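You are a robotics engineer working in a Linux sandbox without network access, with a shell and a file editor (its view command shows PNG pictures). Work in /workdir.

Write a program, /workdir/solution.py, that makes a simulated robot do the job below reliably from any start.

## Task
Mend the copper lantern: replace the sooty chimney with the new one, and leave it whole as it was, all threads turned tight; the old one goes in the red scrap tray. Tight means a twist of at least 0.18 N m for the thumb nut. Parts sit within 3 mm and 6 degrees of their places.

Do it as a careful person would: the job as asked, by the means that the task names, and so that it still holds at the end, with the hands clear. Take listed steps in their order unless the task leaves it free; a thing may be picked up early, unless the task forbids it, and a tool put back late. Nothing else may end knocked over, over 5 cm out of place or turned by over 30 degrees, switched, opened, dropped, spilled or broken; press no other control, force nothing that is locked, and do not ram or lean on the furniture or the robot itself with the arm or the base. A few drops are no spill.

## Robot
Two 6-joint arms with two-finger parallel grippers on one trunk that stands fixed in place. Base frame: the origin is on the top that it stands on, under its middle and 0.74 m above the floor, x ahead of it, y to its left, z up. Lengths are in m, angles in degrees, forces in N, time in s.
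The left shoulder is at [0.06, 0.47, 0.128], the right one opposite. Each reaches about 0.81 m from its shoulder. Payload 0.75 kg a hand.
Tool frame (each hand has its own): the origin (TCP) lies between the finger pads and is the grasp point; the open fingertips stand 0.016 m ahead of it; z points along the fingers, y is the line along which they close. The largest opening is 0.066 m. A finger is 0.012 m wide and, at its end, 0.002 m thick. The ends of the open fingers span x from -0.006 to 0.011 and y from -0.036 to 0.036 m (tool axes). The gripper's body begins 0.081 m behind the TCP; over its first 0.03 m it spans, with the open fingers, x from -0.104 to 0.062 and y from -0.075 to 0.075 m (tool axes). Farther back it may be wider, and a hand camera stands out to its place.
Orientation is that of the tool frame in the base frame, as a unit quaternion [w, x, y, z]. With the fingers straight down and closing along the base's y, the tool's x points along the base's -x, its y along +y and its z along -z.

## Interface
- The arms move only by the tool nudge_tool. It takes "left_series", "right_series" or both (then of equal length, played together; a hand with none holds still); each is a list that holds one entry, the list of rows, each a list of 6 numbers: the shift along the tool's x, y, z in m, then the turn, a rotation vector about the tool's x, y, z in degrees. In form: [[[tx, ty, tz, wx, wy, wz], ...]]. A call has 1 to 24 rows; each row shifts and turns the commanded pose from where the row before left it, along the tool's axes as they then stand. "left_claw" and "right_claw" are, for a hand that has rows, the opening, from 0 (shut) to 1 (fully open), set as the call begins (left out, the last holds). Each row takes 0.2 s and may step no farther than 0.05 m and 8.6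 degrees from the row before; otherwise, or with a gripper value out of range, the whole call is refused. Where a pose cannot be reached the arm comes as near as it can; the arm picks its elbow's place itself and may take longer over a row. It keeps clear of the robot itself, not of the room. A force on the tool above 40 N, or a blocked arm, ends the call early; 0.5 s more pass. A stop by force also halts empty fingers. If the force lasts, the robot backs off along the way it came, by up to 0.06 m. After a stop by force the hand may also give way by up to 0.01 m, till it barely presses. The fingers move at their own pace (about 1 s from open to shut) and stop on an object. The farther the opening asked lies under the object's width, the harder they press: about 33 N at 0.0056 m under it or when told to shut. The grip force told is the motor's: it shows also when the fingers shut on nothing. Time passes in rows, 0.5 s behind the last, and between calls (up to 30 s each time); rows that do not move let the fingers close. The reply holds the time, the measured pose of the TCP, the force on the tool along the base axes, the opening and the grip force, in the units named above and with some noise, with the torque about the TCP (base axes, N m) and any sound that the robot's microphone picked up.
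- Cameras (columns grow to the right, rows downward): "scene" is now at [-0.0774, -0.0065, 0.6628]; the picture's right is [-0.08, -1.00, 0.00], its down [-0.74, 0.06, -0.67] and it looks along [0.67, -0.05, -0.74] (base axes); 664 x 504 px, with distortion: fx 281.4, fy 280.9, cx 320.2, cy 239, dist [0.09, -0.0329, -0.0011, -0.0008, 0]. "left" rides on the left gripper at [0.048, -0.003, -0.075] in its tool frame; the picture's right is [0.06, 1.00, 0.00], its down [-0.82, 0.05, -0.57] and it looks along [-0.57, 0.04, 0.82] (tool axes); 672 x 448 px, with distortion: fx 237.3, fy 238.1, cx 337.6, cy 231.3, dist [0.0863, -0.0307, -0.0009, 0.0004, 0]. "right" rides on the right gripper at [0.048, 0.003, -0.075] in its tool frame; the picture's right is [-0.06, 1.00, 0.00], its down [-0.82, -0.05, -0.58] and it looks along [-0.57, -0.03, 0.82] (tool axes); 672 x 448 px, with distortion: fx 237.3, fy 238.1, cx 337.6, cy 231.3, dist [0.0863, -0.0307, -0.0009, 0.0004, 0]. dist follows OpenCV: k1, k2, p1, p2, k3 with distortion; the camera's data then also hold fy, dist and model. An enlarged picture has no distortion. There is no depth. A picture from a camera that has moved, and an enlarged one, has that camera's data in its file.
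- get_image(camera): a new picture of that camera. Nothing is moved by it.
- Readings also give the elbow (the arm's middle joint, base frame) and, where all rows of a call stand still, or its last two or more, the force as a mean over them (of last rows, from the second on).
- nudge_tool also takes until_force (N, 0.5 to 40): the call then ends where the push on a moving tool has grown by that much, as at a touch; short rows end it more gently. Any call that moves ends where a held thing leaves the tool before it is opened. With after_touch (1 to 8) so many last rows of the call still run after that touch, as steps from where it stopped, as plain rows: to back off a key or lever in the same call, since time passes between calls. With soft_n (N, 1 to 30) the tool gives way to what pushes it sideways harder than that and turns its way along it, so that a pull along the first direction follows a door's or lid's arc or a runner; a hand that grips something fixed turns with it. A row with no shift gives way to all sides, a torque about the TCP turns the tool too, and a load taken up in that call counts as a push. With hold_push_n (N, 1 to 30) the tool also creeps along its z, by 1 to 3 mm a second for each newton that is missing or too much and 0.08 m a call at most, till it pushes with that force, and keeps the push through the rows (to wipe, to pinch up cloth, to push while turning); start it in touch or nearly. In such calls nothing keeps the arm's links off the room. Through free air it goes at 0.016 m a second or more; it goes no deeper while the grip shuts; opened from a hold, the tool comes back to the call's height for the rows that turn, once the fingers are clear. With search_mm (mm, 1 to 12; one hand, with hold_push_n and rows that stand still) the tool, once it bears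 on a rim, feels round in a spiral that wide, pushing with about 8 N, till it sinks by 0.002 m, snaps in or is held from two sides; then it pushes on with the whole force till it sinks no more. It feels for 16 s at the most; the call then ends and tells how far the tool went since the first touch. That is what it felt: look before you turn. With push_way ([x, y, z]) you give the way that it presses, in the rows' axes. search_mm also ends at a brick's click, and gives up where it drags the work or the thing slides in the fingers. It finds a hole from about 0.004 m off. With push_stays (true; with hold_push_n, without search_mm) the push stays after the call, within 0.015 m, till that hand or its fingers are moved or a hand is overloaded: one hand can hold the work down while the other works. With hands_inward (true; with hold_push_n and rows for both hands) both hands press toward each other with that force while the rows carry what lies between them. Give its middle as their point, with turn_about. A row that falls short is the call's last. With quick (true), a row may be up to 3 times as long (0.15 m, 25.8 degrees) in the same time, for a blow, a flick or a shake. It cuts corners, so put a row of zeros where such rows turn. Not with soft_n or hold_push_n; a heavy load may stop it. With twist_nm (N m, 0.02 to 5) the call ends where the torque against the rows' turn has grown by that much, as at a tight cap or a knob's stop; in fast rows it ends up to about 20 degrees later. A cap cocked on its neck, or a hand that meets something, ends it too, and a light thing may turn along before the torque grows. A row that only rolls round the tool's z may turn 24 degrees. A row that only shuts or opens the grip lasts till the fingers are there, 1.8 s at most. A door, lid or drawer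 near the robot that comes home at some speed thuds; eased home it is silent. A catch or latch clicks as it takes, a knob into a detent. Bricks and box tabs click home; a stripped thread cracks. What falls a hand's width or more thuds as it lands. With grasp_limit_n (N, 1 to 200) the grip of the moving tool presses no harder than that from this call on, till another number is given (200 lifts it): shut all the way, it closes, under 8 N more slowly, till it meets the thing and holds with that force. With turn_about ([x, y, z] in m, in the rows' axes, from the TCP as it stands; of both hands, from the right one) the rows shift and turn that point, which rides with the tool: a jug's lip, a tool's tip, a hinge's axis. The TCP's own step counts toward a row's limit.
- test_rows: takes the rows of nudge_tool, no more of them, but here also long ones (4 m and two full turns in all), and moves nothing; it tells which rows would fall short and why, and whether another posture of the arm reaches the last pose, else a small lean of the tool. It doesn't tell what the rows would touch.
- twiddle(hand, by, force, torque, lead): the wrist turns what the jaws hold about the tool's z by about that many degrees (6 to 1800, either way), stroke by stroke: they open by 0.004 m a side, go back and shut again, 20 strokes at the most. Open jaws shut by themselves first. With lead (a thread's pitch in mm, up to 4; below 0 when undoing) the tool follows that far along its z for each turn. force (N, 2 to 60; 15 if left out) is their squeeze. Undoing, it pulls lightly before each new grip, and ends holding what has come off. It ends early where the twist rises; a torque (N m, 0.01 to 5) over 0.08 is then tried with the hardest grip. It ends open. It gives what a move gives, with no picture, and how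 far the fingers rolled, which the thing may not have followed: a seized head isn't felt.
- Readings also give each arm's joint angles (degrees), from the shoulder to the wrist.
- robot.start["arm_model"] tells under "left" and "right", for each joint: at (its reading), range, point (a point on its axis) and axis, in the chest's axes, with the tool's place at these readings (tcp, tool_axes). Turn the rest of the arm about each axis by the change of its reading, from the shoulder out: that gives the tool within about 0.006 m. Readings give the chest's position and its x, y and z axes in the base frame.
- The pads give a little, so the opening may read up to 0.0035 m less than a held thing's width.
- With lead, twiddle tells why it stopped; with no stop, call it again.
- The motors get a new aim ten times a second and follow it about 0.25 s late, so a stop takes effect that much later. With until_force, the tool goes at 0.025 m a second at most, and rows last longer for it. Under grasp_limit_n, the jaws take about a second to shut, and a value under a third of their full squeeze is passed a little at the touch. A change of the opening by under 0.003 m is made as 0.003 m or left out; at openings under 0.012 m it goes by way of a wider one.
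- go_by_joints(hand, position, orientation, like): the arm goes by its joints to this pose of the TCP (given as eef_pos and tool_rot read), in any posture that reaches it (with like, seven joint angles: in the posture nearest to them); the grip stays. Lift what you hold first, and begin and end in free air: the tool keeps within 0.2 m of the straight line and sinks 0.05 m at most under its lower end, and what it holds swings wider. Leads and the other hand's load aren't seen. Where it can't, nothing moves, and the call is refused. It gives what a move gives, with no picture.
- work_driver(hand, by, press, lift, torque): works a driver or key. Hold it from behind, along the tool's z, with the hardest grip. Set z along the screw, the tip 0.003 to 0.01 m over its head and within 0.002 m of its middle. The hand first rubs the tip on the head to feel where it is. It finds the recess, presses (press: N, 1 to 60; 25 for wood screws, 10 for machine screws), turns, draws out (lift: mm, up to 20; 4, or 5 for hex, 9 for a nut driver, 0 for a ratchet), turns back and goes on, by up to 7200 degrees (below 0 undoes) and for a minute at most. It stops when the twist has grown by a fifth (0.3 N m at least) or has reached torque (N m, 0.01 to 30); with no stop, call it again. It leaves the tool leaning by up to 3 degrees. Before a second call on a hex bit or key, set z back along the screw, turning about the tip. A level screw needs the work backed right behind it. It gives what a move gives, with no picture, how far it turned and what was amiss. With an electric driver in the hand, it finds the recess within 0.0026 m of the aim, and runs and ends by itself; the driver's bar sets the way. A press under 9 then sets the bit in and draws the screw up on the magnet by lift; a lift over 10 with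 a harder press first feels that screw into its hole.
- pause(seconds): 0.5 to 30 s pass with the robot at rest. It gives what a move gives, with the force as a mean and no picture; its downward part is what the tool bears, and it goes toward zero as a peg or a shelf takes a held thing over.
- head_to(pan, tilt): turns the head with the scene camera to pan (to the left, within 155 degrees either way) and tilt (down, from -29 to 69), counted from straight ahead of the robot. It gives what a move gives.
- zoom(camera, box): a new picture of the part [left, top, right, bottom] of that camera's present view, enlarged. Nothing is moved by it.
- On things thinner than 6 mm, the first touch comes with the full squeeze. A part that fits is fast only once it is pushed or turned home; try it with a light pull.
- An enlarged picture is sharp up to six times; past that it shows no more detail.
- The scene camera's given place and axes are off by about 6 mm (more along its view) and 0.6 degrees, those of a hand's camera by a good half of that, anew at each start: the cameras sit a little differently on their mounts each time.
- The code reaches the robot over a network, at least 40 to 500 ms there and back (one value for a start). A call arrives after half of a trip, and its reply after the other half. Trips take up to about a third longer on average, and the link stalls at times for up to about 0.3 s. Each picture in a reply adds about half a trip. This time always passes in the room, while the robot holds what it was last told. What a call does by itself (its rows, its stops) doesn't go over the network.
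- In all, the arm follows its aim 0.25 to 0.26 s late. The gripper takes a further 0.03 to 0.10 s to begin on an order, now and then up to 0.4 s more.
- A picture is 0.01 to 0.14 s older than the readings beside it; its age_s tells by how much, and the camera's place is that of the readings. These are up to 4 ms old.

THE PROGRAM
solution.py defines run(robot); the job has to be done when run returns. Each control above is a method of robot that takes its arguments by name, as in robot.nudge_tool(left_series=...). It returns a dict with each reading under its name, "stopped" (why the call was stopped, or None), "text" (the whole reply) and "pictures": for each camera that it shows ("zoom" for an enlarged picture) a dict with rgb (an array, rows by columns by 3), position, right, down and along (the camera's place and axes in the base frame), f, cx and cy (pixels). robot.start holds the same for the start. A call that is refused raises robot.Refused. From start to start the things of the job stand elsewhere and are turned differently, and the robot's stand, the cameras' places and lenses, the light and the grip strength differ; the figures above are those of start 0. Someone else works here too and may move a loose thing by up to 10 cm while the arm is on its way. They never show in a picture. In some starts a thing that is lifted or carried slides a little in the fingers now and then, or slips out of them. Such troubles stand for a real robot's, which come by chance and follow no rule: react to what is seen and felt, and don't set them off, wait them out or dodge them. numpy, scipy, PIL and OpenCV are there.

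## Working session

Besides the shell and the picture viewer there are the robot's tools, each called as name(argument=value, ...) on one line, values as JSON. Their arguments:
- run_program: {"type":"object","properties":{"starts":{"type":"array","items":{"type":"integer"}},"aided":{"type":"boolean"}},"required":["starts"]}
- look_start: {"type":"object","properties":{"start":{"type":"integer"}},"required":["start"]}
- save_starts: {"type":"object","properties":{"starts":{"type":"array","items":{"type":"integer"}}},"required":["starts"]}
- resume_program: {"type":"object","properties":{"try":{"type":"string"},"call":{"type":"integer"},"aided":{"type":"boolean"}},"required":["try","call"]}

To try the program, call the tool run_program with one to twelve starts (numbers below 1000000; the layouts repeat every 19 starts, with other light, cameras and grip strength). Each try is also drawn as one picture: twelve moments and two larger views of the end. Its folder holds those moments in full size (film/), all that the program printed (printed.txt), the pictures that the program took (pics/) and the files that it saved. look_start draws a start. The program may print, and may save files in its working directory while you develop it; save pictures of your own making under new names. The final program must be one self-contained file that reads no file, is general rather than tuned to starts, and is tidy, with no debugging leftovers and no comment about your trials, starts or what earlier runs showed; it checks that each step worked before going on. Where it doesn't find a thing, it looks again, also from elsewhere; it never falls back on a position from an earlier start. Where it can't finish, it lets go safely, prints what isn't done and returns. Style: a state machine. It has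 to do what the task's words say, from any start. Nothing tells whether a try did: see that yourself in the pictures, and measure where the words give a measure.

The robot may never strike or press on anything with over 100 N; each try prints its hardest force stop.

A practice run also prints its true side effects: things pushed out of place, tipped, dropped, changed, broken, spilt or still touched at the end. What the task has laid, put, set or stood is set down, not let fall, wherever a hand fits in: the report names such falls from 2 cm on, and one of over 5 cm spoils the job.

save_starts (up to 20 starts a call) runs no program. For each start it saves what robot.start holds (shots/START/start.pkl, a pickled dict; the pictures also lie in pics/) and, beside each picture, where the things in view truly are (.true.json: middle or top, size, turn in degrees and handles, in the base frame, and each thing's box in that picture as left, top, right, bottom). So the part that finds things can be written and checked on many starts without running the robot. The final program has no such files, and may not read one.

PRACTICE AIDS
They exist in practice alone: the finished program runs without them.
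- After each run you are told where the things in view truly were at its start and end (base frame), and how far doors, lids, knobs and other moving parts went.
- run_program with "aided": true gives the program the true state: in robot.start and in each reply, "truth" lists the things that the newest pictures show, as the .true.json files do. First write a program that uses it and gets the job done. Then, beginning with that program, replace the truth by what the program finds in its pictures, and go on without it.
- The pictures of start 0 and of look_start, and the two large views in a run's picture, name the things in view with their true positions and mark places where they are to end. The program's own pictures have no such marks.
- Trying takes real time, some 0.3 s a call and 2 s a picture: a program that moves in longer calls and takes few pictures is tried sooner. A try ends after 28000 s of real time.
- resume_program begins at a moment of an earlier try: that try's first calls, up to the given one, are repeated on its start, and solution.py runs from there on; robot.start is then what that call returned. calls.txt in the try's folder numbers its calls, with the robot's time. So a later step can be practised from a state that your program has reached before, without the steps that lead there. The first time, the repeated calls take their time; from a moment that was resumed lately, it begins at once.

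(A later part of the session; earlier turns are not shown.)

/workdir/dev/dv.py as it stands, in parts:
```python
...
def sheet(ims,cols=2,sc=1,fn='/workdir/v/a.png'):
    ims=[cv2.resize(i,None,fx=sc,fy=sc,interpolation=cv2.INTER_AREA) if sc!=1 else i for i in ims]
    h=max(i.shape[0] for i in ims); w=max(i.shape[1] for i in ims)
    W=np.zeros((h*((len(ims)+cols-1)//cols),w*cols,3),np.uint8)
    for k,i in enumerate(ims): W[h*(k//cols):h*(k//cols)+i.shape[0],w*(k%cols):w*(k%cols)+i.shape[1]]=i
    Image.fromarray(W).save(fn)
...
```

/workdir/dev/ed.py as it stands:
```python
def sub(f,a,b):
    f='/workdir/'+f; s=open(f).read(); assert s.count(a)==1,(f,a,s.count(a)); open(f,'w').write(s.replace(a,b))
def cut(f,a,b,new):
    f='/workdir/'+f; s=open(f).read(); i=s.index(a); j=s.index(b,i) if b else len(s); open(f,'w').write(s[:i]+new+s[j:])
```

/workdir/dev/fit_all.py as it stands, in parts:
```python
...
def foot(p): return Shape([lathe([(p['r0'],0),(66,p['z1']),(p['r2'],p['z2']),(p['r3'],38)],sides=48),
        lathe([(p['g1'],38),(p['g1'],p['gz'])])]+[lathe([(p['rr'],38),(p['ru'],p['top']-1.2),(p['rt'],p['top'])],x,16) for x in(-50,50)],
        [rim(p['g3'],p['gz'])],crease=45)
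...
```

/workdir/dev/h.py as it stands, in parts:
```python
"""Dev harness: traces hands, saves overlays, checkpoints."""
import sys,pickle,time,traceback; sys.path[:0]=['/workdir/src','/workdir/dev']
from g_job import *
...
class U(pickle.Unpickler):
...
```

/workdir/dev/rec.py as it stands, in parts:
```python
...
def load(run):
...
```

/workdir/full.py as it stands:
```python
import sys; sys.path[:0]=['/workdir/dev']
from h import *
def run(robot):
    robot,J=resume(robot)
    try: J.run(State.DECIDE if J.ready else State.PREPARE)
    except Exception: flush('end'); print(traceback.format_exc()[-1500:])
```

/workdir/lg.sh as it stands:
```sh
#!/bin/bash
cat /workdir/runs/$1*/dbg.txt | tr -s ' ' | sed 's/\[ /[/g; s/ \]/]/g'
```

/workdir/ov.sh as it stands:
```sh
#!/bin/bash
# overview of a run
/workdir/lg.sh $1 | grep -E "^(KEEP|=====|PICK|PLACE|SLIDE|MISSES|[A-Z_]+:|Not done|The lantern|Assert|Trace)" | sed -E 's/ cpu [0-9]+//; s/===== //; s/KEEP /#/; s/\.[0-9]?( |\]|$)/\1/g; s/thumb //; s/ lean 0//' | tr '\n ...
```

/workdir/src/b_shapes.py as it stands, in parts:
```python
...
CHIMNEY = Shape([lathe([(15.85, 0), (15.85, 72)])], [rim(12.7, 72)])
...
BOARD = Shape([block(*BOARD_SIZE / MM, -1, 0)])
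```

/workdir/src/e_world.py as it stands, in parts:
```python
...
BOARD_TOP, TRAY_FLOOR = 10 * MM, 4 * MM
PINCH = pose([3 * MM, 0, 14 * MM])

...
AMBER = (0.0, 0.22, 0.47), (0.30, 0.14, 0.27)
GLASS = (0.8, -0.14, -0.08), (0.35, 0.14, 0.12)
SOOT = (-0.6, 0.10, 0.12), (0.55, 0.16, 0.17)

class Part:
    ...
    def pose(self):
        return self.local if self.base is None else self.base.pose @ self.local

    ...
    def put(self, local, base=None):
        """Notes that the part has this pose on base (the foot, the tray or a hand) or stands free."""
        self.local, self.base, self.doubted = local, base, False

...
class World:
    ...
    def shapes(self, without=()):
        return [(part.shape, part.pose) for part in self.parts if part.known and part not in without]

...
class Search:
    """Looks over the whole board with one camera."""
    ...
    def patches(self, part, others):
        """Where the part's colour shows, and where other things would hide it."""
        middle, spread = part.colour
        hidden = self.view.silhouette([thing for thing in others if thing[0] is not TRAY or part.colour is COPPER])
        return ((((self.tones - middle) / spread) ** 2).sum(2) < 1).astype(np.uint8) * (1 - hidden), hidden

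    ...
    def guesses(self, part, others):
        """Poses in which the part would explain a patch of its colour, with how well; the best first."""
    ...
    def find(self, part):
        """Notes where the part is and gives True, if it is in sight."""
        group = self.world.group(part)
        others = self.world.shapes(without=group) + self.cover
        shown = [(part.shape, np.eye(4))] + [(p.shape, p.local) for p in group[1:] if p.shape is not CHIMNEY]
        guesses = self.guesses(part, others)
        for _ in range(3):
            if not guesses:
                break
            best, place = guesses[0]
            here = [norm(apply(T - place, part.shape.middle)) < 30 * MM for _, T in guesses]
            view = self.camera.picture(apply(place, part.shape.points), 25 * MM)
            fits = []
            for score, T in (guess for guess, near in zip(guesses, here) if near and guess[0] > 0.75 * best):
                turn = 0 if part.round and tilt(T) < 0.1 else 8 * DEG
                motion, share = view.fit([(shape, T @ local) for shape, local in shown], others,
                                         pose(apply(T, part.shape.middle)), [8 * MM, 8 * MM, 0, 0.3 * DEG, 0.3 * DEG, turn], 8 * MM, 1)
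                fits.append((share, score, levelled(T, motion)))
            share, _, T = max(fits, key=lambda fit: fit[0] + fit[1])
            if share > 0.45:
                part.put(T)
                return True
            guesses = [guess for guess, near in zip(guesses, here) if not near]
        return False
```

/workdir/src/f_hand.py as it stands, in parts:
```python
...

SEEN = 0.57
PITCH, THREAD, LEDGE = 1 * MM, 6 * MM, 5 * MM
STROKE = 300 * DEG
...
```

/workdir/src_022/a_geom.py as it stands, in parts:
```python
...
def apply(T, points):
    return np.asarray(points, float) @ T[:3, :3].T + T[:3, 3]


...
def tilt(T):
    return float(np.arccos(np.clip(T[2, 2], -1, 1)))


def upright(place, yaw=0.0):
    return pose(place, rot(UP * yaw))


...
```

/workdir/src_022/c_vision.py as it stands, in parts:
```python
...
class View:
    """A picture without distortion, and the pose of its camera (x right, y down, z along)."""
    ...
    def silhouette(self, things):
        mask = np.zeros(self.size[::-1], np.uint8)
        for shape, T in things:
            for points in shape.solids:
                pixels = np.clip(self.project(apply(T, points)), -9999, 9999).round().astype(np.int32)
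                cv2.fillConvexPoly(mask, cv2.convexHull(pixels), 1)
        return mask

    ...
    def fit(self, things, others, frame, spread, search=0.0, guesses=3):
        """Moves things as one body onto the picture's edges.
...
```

View /workdir/v/a.png

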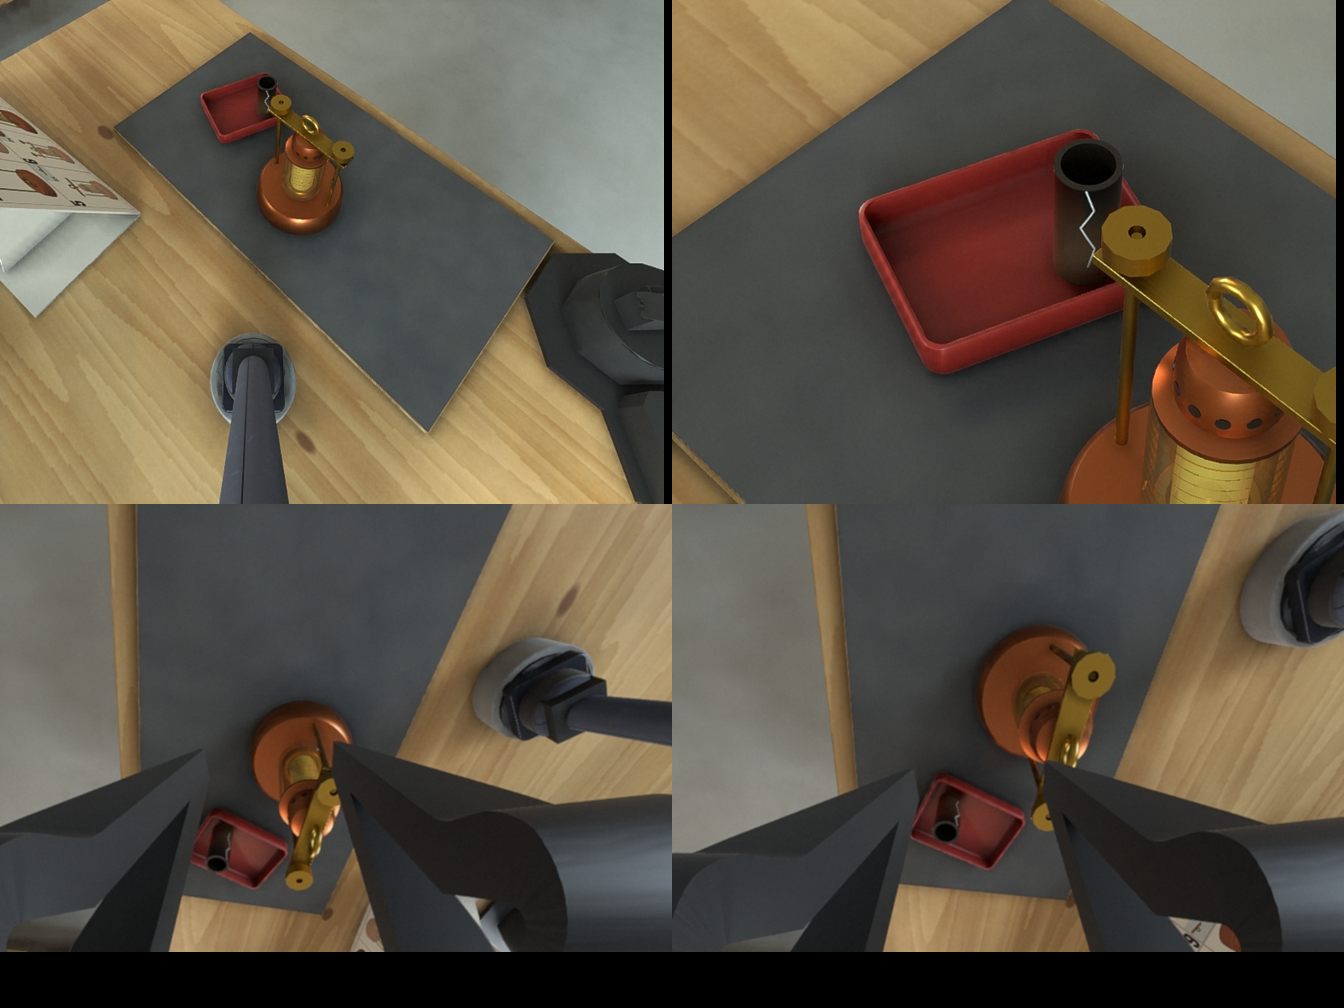

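```bash
cd /workdir; cat > t.py <<'EOF'
import sys; sys.path[:0]=['dev']
from h import *
from dv import sheet
J=U(open('runs/029_start13/914.st','rb')).load(); W=J.world
P=pickle.load(open('v/soot.pkl','rb'))
np.set_printoptions(precision=2)
class C:
    def __init__(s,k): s.k=k
    def picture(s,*a): return View(P[s.k])
s=Search(W,C(917)); v=s.view
print('rows'); 
for y in range(78,116,4): print(y, s.tones[y,262], s.tones[y,265], s.tones[y,272])
ims=[]
c,h=s.patches(W.old,W.shapes([W.old])); im=v.rgb.copy(); im[c>0]=(0,255,0); ims.append(im)
b=v.silhouette([(BOARD,W.board)])*(1-cv2.dilate(v.silhouette(W.shapes()),np.ones((15,15)))); b=cv2.erode(b,np.ones((9,9)))
print(np.percentile(s.tones[b>0],[0.5,5,50,95,99.5],axis=0))
s=Search(W,C(934)); v=s.view
for y in range(292,338,4): print(y, s.tones[y,270], s.tones[y,276])
c,h=s.patches(W.old,W.shapes([W.old])); im=v.rgb.copy(); im[c>0]=(0,255,0); ims.append(im)
sheet(ims)
EOF
python t.py
```

```text
rows
78 [-0.95  0.33  0.19] [-1.13  0.16  0.12] [-0.66  0.11  0.11]
82 [-1.38  0.09  0.08] [-1.33  0.07  0.08] [-1.22  0.11  0.14]
86 [-1.11  0.13  0.08] [-1.38  0.1   0.07] [-0.91  0.09  0.1 ]
90 [-0.76  0.41  0.27] [-0.33  0.12  0.09] [-0.82  0.14  0.13]
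94 [-0.72  0.46  0.3 ] [-0.63  0.2   0.14] [-0.83  0.23  0.26]
98 [-0.55  0.38  0.31] [-0.16  0.15  0.11] [-0.14  0.35  0.65]
102 [-0.41  0.32  0.29] [0.14 0.12 0.1 ] [0.04 0.38 0.78]
106 [-0.35  0.3   0.3 ] [-0.32  0.24  0.25] [-0.14  0.41  0.8 ]
110 [-0.36  0.32  0.31] [-0.34  0.27  0.29] [-0.2   0.41  0.88]
114 [-0.51  0.37  0.33] [-0.62  0.33  0.32] [-0.43  0.45  0.76]
[[-0.15 -0.06 -0.05]
 [-0.08 -0.05 -0.04]
 [ 0.04 -0.02 -0.03]
 [ 0.09  0.02  0.01]
 [ 0.11  0.03  0.03]]
292 [-0.89  0.98  0.48] [-0.79  0.56  0.38]
296 [-0.83  0.91  0.49] [-0.61  0.45  0.35]
300 [-0.73  0.67  0.44] [-0.56  0.44  0.33]
304 [-0.69  0.73  0.42] [-0.65  0.47  0.33]
308 [-0.72  0.79  0.42] [-0.73  0.48  0.35]
312 [-0.82  0.6   0.31] [-0.79  0.37  0.23]
316 [-0.64  0.22  0.14] [-0.65  0.16  0.13]
320 [-0.73  0.11  0.08] [-0.71  0.11  0.11]
324 [-1.33  0.12  0.04] [-1.32  0.16  0.06]
328 [-1.25  0.12  0.04] [-1.32  0.1   0.04]
332 [-1.16  0.15  0.09] [-1.25  0.09  0.07]
336 [-0.65  0.22  0.14] [-0.85  0.15  0.11]
```

View /workdir/v/a.png

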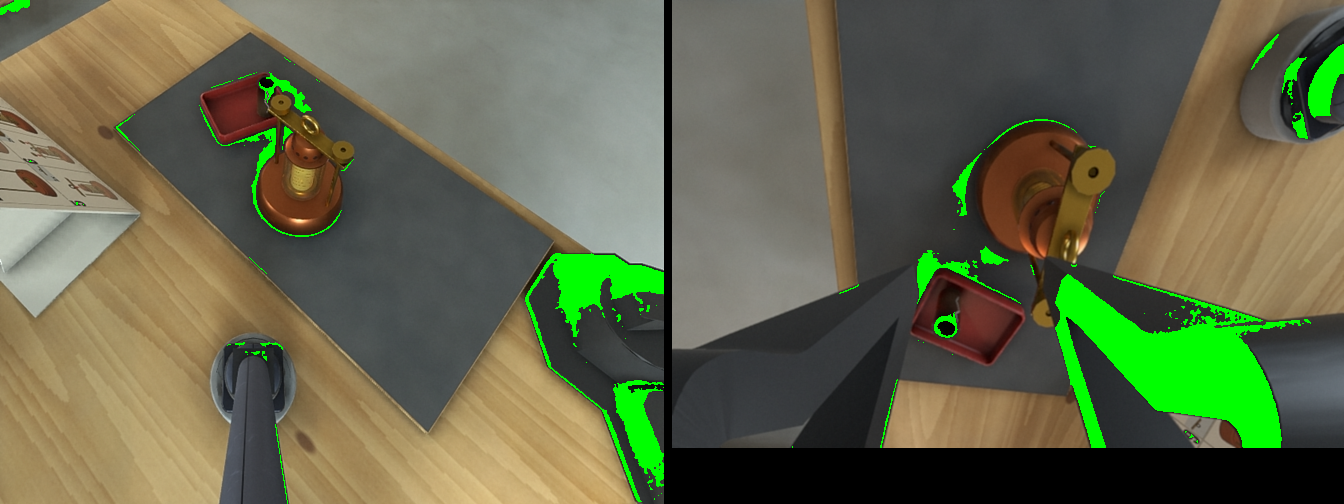

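```bash
cd /workdir; cat runs/02[1-9]*/dbg.txt | tr -s ' ' | grep -B1 "^FIND.*True" | grep -v '^--' | paste - - | sed -E 's/ fit [0-9]+ [0-9]+ ([0-9.]+).*FIND (.*) True.*/\2 \1/' | awk '{k=$1 $2; sub(/[0-9.]+$/,"",k); v=$NF; if(!(k in lo)||v<lo[k])lo[k]=v; if(v>hi[k])hi[k]=v; n[k]++} END{for(k in n)print k,n[k],lo[k],hi[k]}'; python - <<'EOF'
import sys; sys.path[:0]=['/workdir/dev']
from ed import *
sub('src/e_world.py',"SOOT = (-0.6, 0.10, 0.12), (0.55, 0.16, 0.17)","SOOT = (-0.85, 0.28, 0.22), (0.95, 0.34, 0.24)")
EOF
cat > t.py <<'EOF'
import sys; sys.path[:0]=['dev']
from h import *
from dv import sheet
J=U(open('runs/029_start13/914.st','rb')).load(); W=J.world
P=pickle.load(open('v/soot.pkl','rb'))
class C:
    def __init__(s,k): s.k=k
    def picture(s,*a): return View(P[s.k])
W.foot.put(upright([.250,-.074,.01],44*DEG))
s=Search(W,C(917)); v=s.view; s.camera.k=919
ims=[]
c,h=s.patches(W.old,W.shapes([W.old])); im=v.rgb.copy(); im[c>0]=(0,255,0); ims.append(im)
G=s.guesses(W.old,W.shapes([W.old]))
for g in G[:5]:
    T=g[1]; v2=View(P[919]); M,sh=v2.fit([(CHIMNEY,T)],W.shapes([W.old]),pose(apply(T,CHIMNEY.middle)),[8*MM,8*MM,0,.3*DEG,.3*DEG,0],8*MM,1)
    print(round(g[0],2),g[1][:3,3]/MM,tilt(g[1]),sh)
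s=Search(W,C(934)); v=s.view
c,h=s.patches(W.old,W.shapes([W.old])); im=v.rgb.copy(); im[c>0]=(0,255,0); ims.append(im)
sheet(ims)
EOF
python t.py
```

```text
newchimney 4 0.59 0.72
scraptray 24 0.53 0.8
lantern 24 0.65 0.83
yoke 1 0.9 0.9
sootychimney 6 0.48 0.56
thumbnut 10 0.86 0.92
0.58 [ 148.09 -446.19   15.85] 1.5707963267948966 0.0
0.58 [ 136.47 -503.     15.85] 1.5707963267948966 0.0
0.57 [  79.   -439.97   15.85] 1.5707963267948966 0.0
0.56 [ 145.89 -461.15   15.85] 1.5707963267948966 0.0
0.53 [  85.38 -450.17   15.85] 1.5707963267948966 0.0
```

View /workdir/v/a.png

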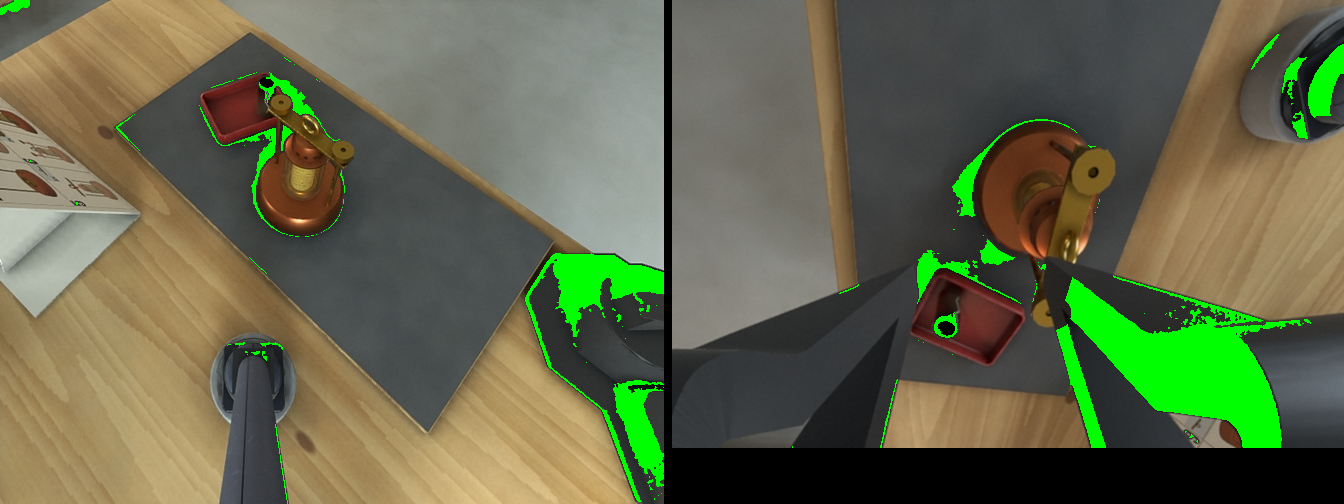

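```bash
cd /workdir; sed -i 's/^P=pickle/W.old.colour=SOOT\nP=pickle/' t.py; sed -i 's/^sheet(ims)/sheet(ims,2,0.7)/' t.py; python t.py; grep -B1 -h "^FIND scrap tray True" runs/02[4-9]*/dbg.txt | grep fit | awk '{printf "%s ",$4}'
```

```text
0.51 [417.07 -27.13  14.  ] 0.0 0.8881731064457482
0.5 [400.99 -29.13  29.85] 1.5707963267948966 0.5742746765327025
0.45 [472.21 -33.32  29.85] 1.5707963267948966 0.3978038791553069
0.37 [406.53 -36.9   29.85] 1.5707963267948966 0.5190211816811781
0.34 [470.96 -40.32  29.85] 1.5707963267948966 0.2767368371295991
0.77 0.77 0.77 0.77 0.77 0.77 0.8 0.78 0.78 0.77 0.78 0.79 0.8 0.79 0.8 0.78 0.78 0.79 0.79 0.78 
```

View /workdir/v/a.png

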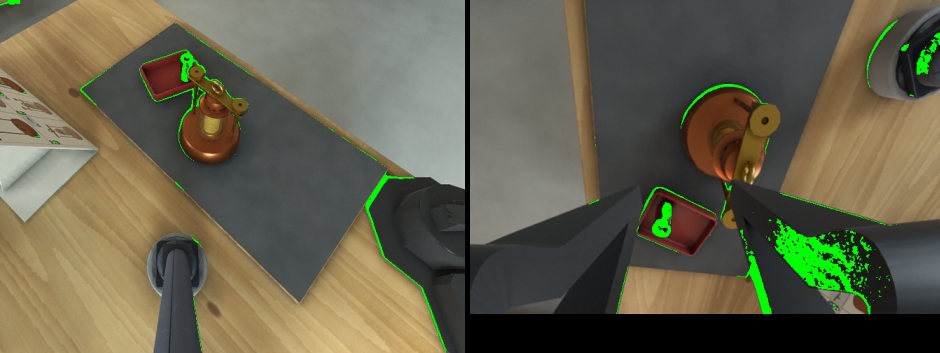

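```bash
cd /workdir; python - <<'EOF'
import sys; sys.path[:0]=['/workdir/dev']
from ed import *
sub('src/e_world.py',"if share > 0.45:","if share > SEEN - 0.1 * (part.colour in (GLASS, AMBER)):")
sub('src/e_world.py',"PINCH = pose(","SEEN = 0.57\nPINCH = pose(")
sub('src/f_hand.py',"SEEN = 0.57\n","")
EOF
echo 1900 > dev/limit; cp full.py solution.py; python -c "
import sys; sys.path[:0]=['dev']
import h"; rm -rf src_029; cp -r src src_029
```

```text
(no output)
```

run_program(starts=[0,8,4,12], aided=true)

```text
start 0: the program ran to its end; ended at 746 s after 504 calls; force stops 1, the hardest at 42 N; side effects: ln fount was pushed out of place; picture: runs/030_start0/film.png
truly, at the start (base frame, m): new chimney middle [0.379, 0.052, 0.046], turned -1.0 degrees; ribbed amber globe middle [0.29, -0.035, 0.093], turned 45.0 degrees; copper cowl middle [0.29, -0.035, 0.152], turned 45.0 degrees; brass yoke middle [0.29, -0.035, 0.189], turned 45.0 degrees; thumb nut middle [0.255, -0.071, 0.184], turned 45.0 degrees; thumb nut middle [0.325, 0.0, 0.184], turned 45.0 degrees; sooty chimney middle [0.29, -0.035, 0.084], turned 45.0 degrees; scrap top [0.417, 0.212, 0.014], turned 143.0 degrees; lantern foot middle [0.29, -0.035, 0.1], turned 45.0 degrees; red scrap tray middle [0.417, 0.212, 0.023], turned 143.0 degrees; grey work board middle [0.318, -0.064, 0.005], turned 45.0 degrees; lantern leaflet middle [0.328, 0.397, 0.133], turned 43.0 degrees
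truly, at the end (base frame, m): new chimney middle [0.379, 0.052, 0.046], turned 0.0 degrees; ribbed amber globe middle [0.416, -0.137, 0.055], turned 43.0 degrees; copper cowl middle [0.024, -0.169, 0.03], turned 96.0 degrees; brass yoke middle [0.179, -0.261, 0.027], turned 58.0 degrees; thumb nut middle [0.119, -0.158, 0.017], turned -1.0 degrees; thumb nut middle [0.299, -0.252, 0.017], turned -38.0 degrees; sooty chimney middle [0.249, -0.313, 0.046], turned 146.0 degrees; scrap top [0.417, 0.212, 0.014], turned 143.0 degrees; lantern leaflet middle [0.328, 0.397, 0.133], turned 43.0 degrees

start 8: the program ran to its end; ended at 241 s after 104 calls; force stops 0; side effects: none; picture: runs/030_start8/film.png
truly, at the start (base frame, m): new chimney middle [0.18, -0.062, 0.046], turned -47.0 degrees; ribbed amber globe middle [0.29, -0.035, 0.093], turned 45.0 degrees; copper cowl middle [0.29, -0.035, 0.152], turned 45.0 degrees; brass yoke middle [0.29, -0.035, 0.189], turned 45.0 degrees; thumb nut middle [0.255, -0.071, 0.184], turned 45.0 degrees; thumb nut middle [0.325, 0.0, 0.184], turned 45.0 degrees; sooty chimney middle [0.29, -0.035, 0.084], turned 45.0 degrees; scrap top [0.413, 0.151, 0.014], turned 127.0 degrees; lantern foot middle [0.29, -0.035, 0.1], turned 45.0 degrees; grey work board middle [0.318, -0.064, 0.005], turned 45.0 degrees; red scrap tray middle [0.413, 0.151, 0.023], turned 127.0 degrees; lantern leaflet middle [0.363, 0.399, 0.133], turned 44.0 degrees
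truly, at the end (base frame, m): new chimney middle [0.18, -0.062, 0.046], turned -47.0 degrees; ribbed amber globe middle [0.29, -0.035, 0.093], turned 45.0 degrees; copper cowl middle [0.29, -0.035, 0.152], turned 45.0 degrees; brass yoke middle [0.29, -0.035, 0.189], turned 45.0 degrees; thumb nut middle [0.255, -0.071, 0.184], turned 45.0 degrees; thumb nut middle [0.325, 0.0, 0.184], turned 45.0 degrees; sooty chimney middle [0.29, -0.035, 0.084], turned 45.0 degrees; scrap top [0.413, 0.151, 0.014], turned 127.0 degrees; lantern leaflet middle [0.363, 0.399, 0.133], turned 44.0 degrees

start 4: the program ran to its end; ended at 1051 s after 676 calls; force stops 0; side effects: ln fount was pushed out of place; picture: runs/030_start4/film.png
truly, at the start (base frame, m): new chimney middle [0.4, 0.071, 0.046], turned 49.0 degrees; ribbed amber globe middle [0.325, 0.0, 0.093], turned 45.0 degrees; copper cowl middle [0.325, 0.0, 0.152], turned 45.0 degrees; brass yoke middle [0.325, 0.0, 0.189], turned 45.0 degrees; thumb nut middle [0.29, -0.035, 0.184], turned 45.0 degrees; thumb nut middle [0.361, 0.035, 0.184], turned 45.0 degrees; sooty chimney middle [0.325, 0.0, 0.084], turned 45.0 degrees; scrap top [0.552, 0.085, 0.014], turned 45.0 degrees; lantern foot middle [0.325, 0.0, 0.1], turned 45.0 degrees; grey work board middle [0.354, -0.028, 0.005], turned 45.0 degrees; red scrap tray middle [0.552, 0.085, 0.023], turned 45.0 degrees
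truly, at the end (base frame, m): new chimney middle [0.4, 0.071, 0.046], turned 50.0 degrees; ribbed amber globe middle [0.362, -0.186, 0.055], turned 44.0 degrees; copper cowl middle [0.193, -0.25, 0.03], turned 70.0 degrees; brass yoke middle [0.432, -0.06, 0.027], turned 49.0 degrees; thumb nut middle [0.123, -0.179, 0.017], turned 3.0 degrees; thumb nut middle [0.297, -0.249, 0.018], turned -32.0 degrees; sooty chimney middle [0.095, -0.115, 0.046], turned 6.0 degrees; scrap top [0.551, 0.085, 0.014], turned 45.0 degrees; lantern leaflet middle [0.292, 0.581, 0.133], turned 113.0 degrees

start 12: the program ran to its end; ended at 1152 s after 638 calls; force stops 0; side effects: ln fount was pushed out of place; ln chimney old is still touched; picture: runs/030_start12/film.png
truly, at the start (base frame, m): new chimney middle [0.418, 0.097, 0.046], turned -168.0 degrees; ribbed amber globe middle [0.325, 0.0, 0.093], turned 45.0 degrees; copper cowl middle [0.325, 0.0, 0.152], turned 45.0 degrees; brass yoke middle [0.325, 0.0, 0.189], turned 45.0 degrees; thumb nut middle [0.29, -0.035, 0.184], turned 45.0 degrees; thumb nut middle [0.361, 0.035, 0.184], turned 45.0 degrees; sooty chimney middle [0.325, 0.0, 0.084], turned 45.0 degrees; scrap top [0.552, 0.085, 0.014], turned 45.0 degrees; lantern foot middle [0.325, 0.0, 0.1], turned 45.0 degrees; grey work board middle [0.354, -0.028, 0.005], turned 45.0 degrees; lantern leaflet middle [0.367, 0.416, 0.133], turned 48.0 degrees; red scrap tray middle [0.552, 0.085, 0.023], turned 45.0 degrees
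truly, at the end (base frame, m): new chimney middle [0.418, 0.097, 0.046], turned -168.0 degrees; ribbed amber globe middle [0.354, -0.186, 0.055], turned 47.0 degrees; copper cowl middle [0.189, -0.236, 0.03], turned 42.0 degrees; brass yoke middle [0.426, -0.047, 0.027], turned 51.0 degrees; thumb nut middle [0.115, -0.159, 0.018], turned 21.0 degrees; thumb nut middle [0.287, -0.247, 0.018], turned -33.0 degrees; sooty chimney middle [0.231, -0.114, 0.306], turned 25.0 degrees; scrap top [0.552, 0.085, 0.014], turned 45.0 degrees; lantern foot middle [0.268, -0.077, 0.1], turned 66.0 degrees; lantern leaflet middle [0.367, 0.416, 0.133], turned 48.0 degrees; grey work board middle [0.354, -0.028, 0.005], turned 45.0 degrees
```

```bash
cd /workdir; for s in 0 8 4 12; do echo "--- $s"; ./ov.sh 030_start$s/ | sed -E 's/ yaw -?[0-9]+//g; s/ None//' | tr '\n' ' ' | cut -c1-3000; echo; done
```

```text
--- 0
 

--- 8
 

--- 4
 

--- 12
 
cat: '/workdir/runs/030_start0/*/dbg.txt': No such file or directory
cat: '/workdir/runs/030_start8/*/dbg.txt': No such file or directory
cat: '/workdir/runs/030_start4/*/dbg.txt': No such file or directory
cat: '/workdir/runs/030_start12/*/dbg.txt': No such file or directory
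```

```bash
cd /workdir; for s in 0 8 4 12; do echo "--- $s"; ./ov.sh 030_start$s | sed -E 's/ yaw -?[0-9]+//g; s/ None//' | tr '\n' ' ' | cut -c1-3000; echo; done
```

```text
--- 0
survey 7 #15;DRAW_NEAR 20;SLIDE [293 -37 10] to [283 -97 10];DRAW_NEAR: stopped in row 5 (right hand): the force on the tool passed its limit at 42 N (the readings are from after the stop); the commanded pose is now the measured one;recover 36;survey 41 #33;DRAW_NEAR 61;SLIDE [293 -36 10] to [283 -96 10];survey 94 #59;TAKE_OFF 116;PICK nut [301 -42 182] #136;SET_ASIDE 242;PLACE nut [300 -254 10] #151;TAKE_OFF 261;PICK nut [251 -129 183] #225;SET_ASIDE 386;PLACE nut [124 -158 10] #240;TAKE_OFF 404;PICK yoke [277 -85 172] #266;SET_ASIDE 435;PLACE yoke [184 -262 10] #282;TAKE_OFF 456;PICK cowl [276 -87 132] #303;SET_ASIDE 482;PLACE cowl [29 -168 10] #319;TAKE_OFF 501;PICK globe [275 -86 48] #337;SET_ASIDE 525;PLACE globe [418 -139 10] #351;SCRAP 541;PICK sooty chimney [276 -86 48] #370;SCRAP 565;PLACE sooty chimney [100 -242 10] #384;SCRAP 583;PICK sooty chimney [101 -243 10] lean 65 #397;SCRAP 603;PLACE sooty chimney [32 18 4] scrap tray;SCRAP: the scrap tray is not where it was;recover 615;survey 621;SURVEY: the lantern is not where it was;recover 644;survey 646;SURVEY: the lantern is not where it was;recover 663;survey 665;SURVEY: the lantern is not where it was;recover 680;survey 682;SURVEY: the lantern is not where it was;recover 697;survey 699;SURVEY: the lantern is not where it was;give_up 715;PLACE sooty chimney [235 -316 10];GIVE_UP: the sooty chimney is not where it was;Not done: the new chimney is not in its place; the globe is not in its place; the cowl is not in its place; the yoke is not in its place; the nut is not in its place; the thumb nut is not in its place; the thumb nuts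 are not tightened; the sooty chimney is not in the tray; the lantern is not back where it stood; 

--- 8
survey 11 #15;DRAW_NEAR 24;SLIDE [292 -47 10] to [302 -107 10];DRAW_NEAR: the lantern is not where it was;recover 40;survey 46 #34;DRAW_NEAR 65;SLIDE [292 -47 10] to [302 -107 10];DRAW_NEAR: the lantern is not where it was;recover 86;survey 92 #53;DRAW_NEAR 110;SLIDE [292 -47 10] to [302 -107 10];DRAW_NEAR: the lantern is not where it was;recover 132;survey 138 #72;DRAW_NEAR 157;SLIDE [292 -47 10] to [302 -107 10];DRAW_NEAR: the lantern is not where it was;recover 179;survey 185 #92;DRAW_NEAR 203;SLIDE [292 -47 10] to [302 -107 10];DRAW_NEAR: the lantern is not where it was;give_up 224;Not done: the new chimney is not in its place; the nuts are not tightened; the sooty chimney is not in the tray; 

--- 4
survey 8 #14;DRAW_NEAR 19;SLIDE [325 4 10] to [265 -86 10];survey 50 #43;TAKE_OFF 75;PICK nut [288 -36 182] #128;SET_ASIDE 221;PLACE nut [297 -245 10] #140;TAKE_OFF 238;PICK nut [238 -123 183] #218;SET_ASIDE 377;PLACE nut [120 -171 10] #233;TAKE_OFF 397;PICK yoke [265 -79 172] #254;SET_ASIDE 426;PLACE yoke [427 -56 10] #263;TAKE_OFF 440;PICK cowl [262 -81 132] #285;SET_ASIDE 470;PLACE cowl [192 -245 10] #300;TAKE_OFF 490;PICK globe [263 -80 48] #316;SET_ASIDE 513;PLACE globe [361 -183 10] #335;SCRAP 536;PICK sooty chimney [263 -79 48] #358;SCRAP 567;PLACE sooty chimney [101 -86 10] #373;MISSES globe;SCRAP 587;PICK sooty chimney [103 -89 10] lean 45 #388;SCRAP 610;PLACE sooty chimney [-32 -18 4] scrap tray;SCRAP: the sooty chimney does not touch down where it should;recover 630;survey 635 #414;MISSES lantern;MISSES scrap tray;MISSES new chimney;MISSES cowl;MISSES yoke;SET_ASIDE 651;PLACE sooty chimney [80 -107 10] #434;MISSES globe;SCRAP 680;PICK sooty chimney [79 -106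 10] lean 50 #448;SCRAP 700;PLACE sooty chimney [-32 -18 4] scrap tray;SCRAP: the sooty chimney does not touch down where it should;recover 722;survey 727 #475;MISSES lantern;MISSES scrap tray;MISSES new chimney;MISSES globe;MISSES cowl;MISSES yoke;SET_ASIDE 744;PLACE sooty chimney [80 -107 10] #497;MISSES sooty chimney;MISSES nut;SCRAP 776;PICK sooty chimney [78 -105 10] lean 50 #511;SCRAP 791;PLACE sooty chimney [-32 -18 4] scrap tray;SCRAP: the sooty chimney does not touch down where it should;recover 816;survey 821 #540;MISSES lantern;MISSES scrap tray;MISSES new chimney;MISSES cowl;MISSES yoke;SET_ASIDE 838;PLACE sooty chimney [90 -118 10] #563;MISSES sooty chimney;MISSES globe;MISSES nut;MISSES nut;SCRAP 871;PICK sooty chimney [88 -117 10] lean 50 #578;MISSES nut;SCRAP 888;PLACE sooty chimney [-32 -18 4] scrap tray;SCRAP: the sooty chimney does not touch down where it should;recover 909;survey 914 #605;MISSES lantern;MISSES scrap tray;MISSES new chimney;MISSES cowl;MISSES yoke;SET_ASIDE 933;PLACE sooty chimney [80 -107 10] #628;MISSES sooty chimney;MISSES globe;SCRAP 968;PICK sooty chimney [78 -106 10] lean 50 #643;SCRAP 990;PLACE sooty chimney [-32 -18 4] scrap tray;SCRAP: the sooty chimney does not touch down where it should;give_up 1011;PLACE sooty chimney [80 -107 10];Not done: the new chimney is not in its place; the globe is not in its place; the cowl is not in its place; the yoke is not in its place; the nut is not in its place; the thumb nut is not in its place; the thumb nuts are not tightened; the sooty chimney is not in the tray; the lantern is not back where it stood; 

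--- 12
survey 12 #14;DRAW_NEAR 24;SLIDE [335 -12 10] to [285 -102 10];survey 57 #38;TAKE_OFF 79;PICK nut [296 -40 182] #127;SET_ASIDE 251;PLACE nut [291 -256 10] #141;TAKE_OFF 275;PICK nut [255 -131 183] #224;SET_ASIDE 442;PLACE nut [125 -171 10] #240;TAKE_OFF 467;PICK yoke [278 -86 172] lean 5 #264;SET_ASIDE 507;PLACE yoke [432 -56 10] #281;TAKE_OFF 534;PICK cowl [276 -86 132] #299;SET_ASIDE 564;PLACE cowl [197 -245 10] #315;TAKE_OFF 590;PICK globe [275 -86 48] #339;SET_ASIDE 630;PLACE globe [356 -193 10] #354;SCRAP 652;PICK sooty chimney [276 -86 48] #372;SCRAP 683;PLACE sooty chimney [106 -86 10] #389;MISSES globe;SCRAP 708;PICK sooty chimney [104 -86 10] lean 50 #406;SCRAP 737;PLACE sooty chimney [-32 -18 4] scrap tray;SCRAP: the sooty chimney does not touch down where it should;recover 759;survey 765 #432;MISSES lantern;MISSES scrap tray;MISSES new chimney;MISSES globe;MISSES cowl;MISSES yoke;MISSES nut;MISSES nut;SET_ASIDE 786;PLACE sooty chimney [248 -297 10];SET_ASIDE: the sooty chimney does not touch down where it should;recover 816;survey 822 #465;MISSES lantern;MISSES scrap tray;MISSES new chimney;MISSES globe;MISSES cowl;MISSES yoke;MISSES nut;MISSES nut;SET_ASIDE 844;PLACE sooty chimney [248 -297 10];SET_ASIDE: the sooty chimney does not touch down where it should;recover 876;survey 882 #498;MISSES lantern;MISSES scrap tray;MISSES new chimney;MISSES globe;MISSES cowl;MISSES yoke;MISSES nut;MISSES nut;SET_ASIDE 904;PLACE sooty chimney [248 -297 10] #518;SCRAP 940;PICK sooty chimney [248 -297 10] lean 55 #531;SCRAP 961;PLACE sooty chimney [-32 -18 4] scrap tray;SCRAP: the scrap tray is not where it was;recover 974;survey 981 #552;MISSES lantern;MISSES scrap tray;MISSES new chimney;MISSES globe;MISSES cowl;MISSES yoke;MISSES nut;MISSES nut;SET_ASIDE 1002;PLACE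 sooty chimney [248 -297 10] #579;SCRAP 1048;PICK sooty chimney [247 -298 10] lean 55 #590;SCRAP 1064;PLACE sooty chimney [-32 -18 4] scrap tray;SCRAP: the scrap tray is not where it was;recover 1076;survey 1083;SURVEY: the lantern is not where it was;recover 1104;survey 1108;SURVEY: the lantern is not where it was;recover 1128;survey 1132;SURVEY: the lantern is not where it was;Traceback (most recent call last):;AssertionError: too many troubles; 
```

```bash
cd /workdir; ./lg.sh 030_start0 | sed -n '/KEEP 15$/,/survey/p' | cut -c1-170;  ./lg.sh 030_start0 | sed -n '/KEEP 33$/,/survey/p' | cut -c1-170; echo; ./lg.sh 030_start8 | sed -n '/KEEP 15$/,/survey/p' | cut -c1-170
```

```text
KEEP 15
===== DRAW_NEAR 20.8 cpu 8
SLIDE [293. -37. 10.] to [283. -97. 10.]
 #17 32.5 r travel/sweep 7 [317.5 -98.5 377.] lag [0.3 1.6 0.2 0.1 0.5 0.1] F [1.7 3.4 2.] Tz -0.04 w 29.9
 #18 35.3 r travel/sweep 11 [242.3 -98.5 214.4] lag [-0.3 0.8 0. 0. 0.7 0.2] F [2.1 4.1 0.5] Tz 0.02 w 29.9
 #19 36.8 r travel/sweep 7 [244.9 -89.8 171.4] lag [0. 0. 0. 0. 0. 0.] F [0. -0.1 -6.5] Tz -0.03 w 29.9 stops so far: 1, the hardest at 42 N stopped in row 5 (right hand)
 travel 8.4 s
DRAW_NEAR: stopped in row 5 (right hand): the force on the tool passed its limit at 42 N (the readings are from after the stop); the commanded pose is now the measured on
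===== recover 36.8
 #22 39.6 r back_off/relax 2 [245. -90.6 168.2] lag [-0. 0.9 0.9 0.3 0.5 0.] F [0.6 0.4 -3.1] Tz 0.03 w 29.9 stops so far: 1, the hardest at 42 N
 #23 41.9 r back_off/glide 7 [226.8 -123.1 185.1] lag [-0.1 0.9 -0. 0.6 0.4 -0.2] F [2.9 4.7 -0.6] Tz -0.01 w 29.9 stops so far: 1, the hardest at 42 N
===== survey 41.9
KEEP 33
===== DRAW_NEAR 61.2 cpu 24
SLIDE [293. -36. 10.] to [283. -96. 10.]
 #35 74.7 r travel/sweep 7 [215.2 -166.8 252.7] lag [-0.3 1.1 0.2 -0.1 0. -0.1] F [3.4 4.8 2.9] Tz 0.04 w 29.9 stops so far: 1, the hardest at 42 N
 #36 78.3 r travel/sweep 15 [220.6 -139.9 164.4] lag [0. 0.8 -0. 0.8 0.5 -0.6] F [3.7 4.2 -0.2] Tz 0.06 w 29.9 stops so far: 1, the hardest at 42 N
 #37 79.9 r travel/sweep 5 [242.5 -96.7 75.9] lag [0.4 0.3 0.7 0.3 0.7 -0.7] F [-2.5 -3.9 1.5] Tz -0.01 w 29.9 stops so far: 1, the hardest at 42 N
 travel 10.1 s
 fit 11 407 0.68 [-12.2 10.6 -0.2 0. -0.9 3.4]
 fit 11 301 0.69 [0. 0.1 0. 0.3 1.5 -0.1]
 true [290 -35 100]
 look lantern [279.8 -24.8 10.] 49.9 rise 1.1 skew [0.9 1.6 -0.]
 #39 82.0 r settle/glide 4 [239.5 -79.4 76.9] lag [-0.2 0.3 0.8 0.4 0.2 -0.4] F [-1.5 -3.8 1.2] Tz -0.01 w 29.9 stops so far: 1, the hardest at 42 N
 fit 12 420 0.65 [0.8 -0.1 0. 1.8 0.2 -0.5]
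 fit 12 294 0.68 [-0.4 1. 0.6 -0.3 -0.1 0.8]
 true [290 -35 100]
 look lantern [280.1 -22.1 10.] 50.2 rise 1.8 skew [-0.5 1.5 -0.]
 #41 83.7 r settle/glide 4 [245.6 -65.6 74.9] lag [0.4 0.1 0.8 0.3 0.8 -0.5] F [-2.8 -3.5 2.3] Tz -0.01 w 29.9 stops so far: 1, the hardest at 42 N
 #42 84.7 r seize/settle 2 [246.5 -64. 74.3] lag [0.4 0.1 0.8 0.1 0.8 -0.5] F [-3.8 -3.1 1.9] Tz 0.01 w 29.9 stops so far: 1, the hardest at 42 N
 #43 86.0 r shut/relax 4 [243.7 -62.5 74.6] lag [0.3 0.7 0.4 -0.3 0.4 0.1] F [-2.2 -1. 0.8] Tz 0.04 w 3.4 stops so far: 1, the hardest at 42 N
 #44 89.6 r slide/glide 15 [236.1 -116.5 74.3] lag [1. 2. -0.7 -0.6 0.5 0.3] F [1.9 14.5 -10.7] Tz -0.05 w 3.1 stops so far: 1, the hardest at 42 N
 #45 91.0 r slide/glide 4 [236.6 -120.5 74.3] lag [1.5 1.8 -0.6 -0.7 0.2 0.8] F [2.8 15.2 -4.5] Tz 0.09 w 3.1 stops so far: 1, the hardest at 42 N
 #46 92.0 r slide/relax 2 [236.7 -120.7 74.4] lag [-0.1 0.6 0.5 -0. 0.6 -0.] F [-0.8 -1.4 0.] Tz -0.01 w 3.1 stops so far: 1, the hardest at 42 N
 #47 93.0 r release/relax 2 [236.2 -120. 75.4] lag [0.1 0.7 0.4 0. 0.2 -0.3] F [0.1 -0.2 -3.] Tz 0.02 w 30.3 stops so far: 1, the hardest at 42 N
 #48 94.6 r release/glide 5 [226.3 -141.3 85.3] lag [0.3 1.2 -0.1 0.1 0.1 -0.2] F [0.6 3.4 -4.1] Tz -0.03 w 30.3 stops so far: 1, the hardest at 42 N
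===== survey 94.6

KEEP 15
===== DRAW_NEAR 24.1 cpu 6
SLIDE [292. -47. 10.] to [302. -107. 10.]
 #17 34.9 r travel/sweep 7 [219.3 -169.4 259.7] lag [-0.1 1.4 -0.2 0.2 0.3 -0.1] F [3.7 5.3 3.] Tz -0.01 w 30.1
 #18 38.4 r travel/sweep 14 [214.7 -148.2 125.5] lag [-0.4 0.8 0. -1.1 -0.1 1.] F [2.2 1.7 1.] Tz 0.01 w 30.1
 #19 40.1 r travel/sweep 5 [241.5 -106.9 76.7] lag [0. 0. 0.9 -0.5 0.6 0.3] F [-3.4 -3.7 2.1] Tz -0.03 w 30.1
 travel 6.7 s
 fit 6 395 0.38 [5.1 11. -6.8 0.4 -1.9 -5.7]
 true [290 -35 100]
 look lantern [292.1 -46.7 10.] 41.5 rise 1.5 skew [0. -4.7 -0.]
DRAW_NEAR: the lantern is not where it was
===== recover 40.1
 #23 44.1 r back_off/relax 2 [241.4 -107. 73.] lag [0.1 1. 0.9 0.1 0.4 0.1] F [-0.6 -1.3 -2.1] Tz -0.06 w 30.1
 #24 46.2 r back_off/glide 7 [224.4 -137. 89.9] lag [-0.4 1.4 -0.1 -0.2 -0.4 0.4] F [2.8 3.8 -4.7] Tz -0.01 w 30.1
===== survey 46.2
```

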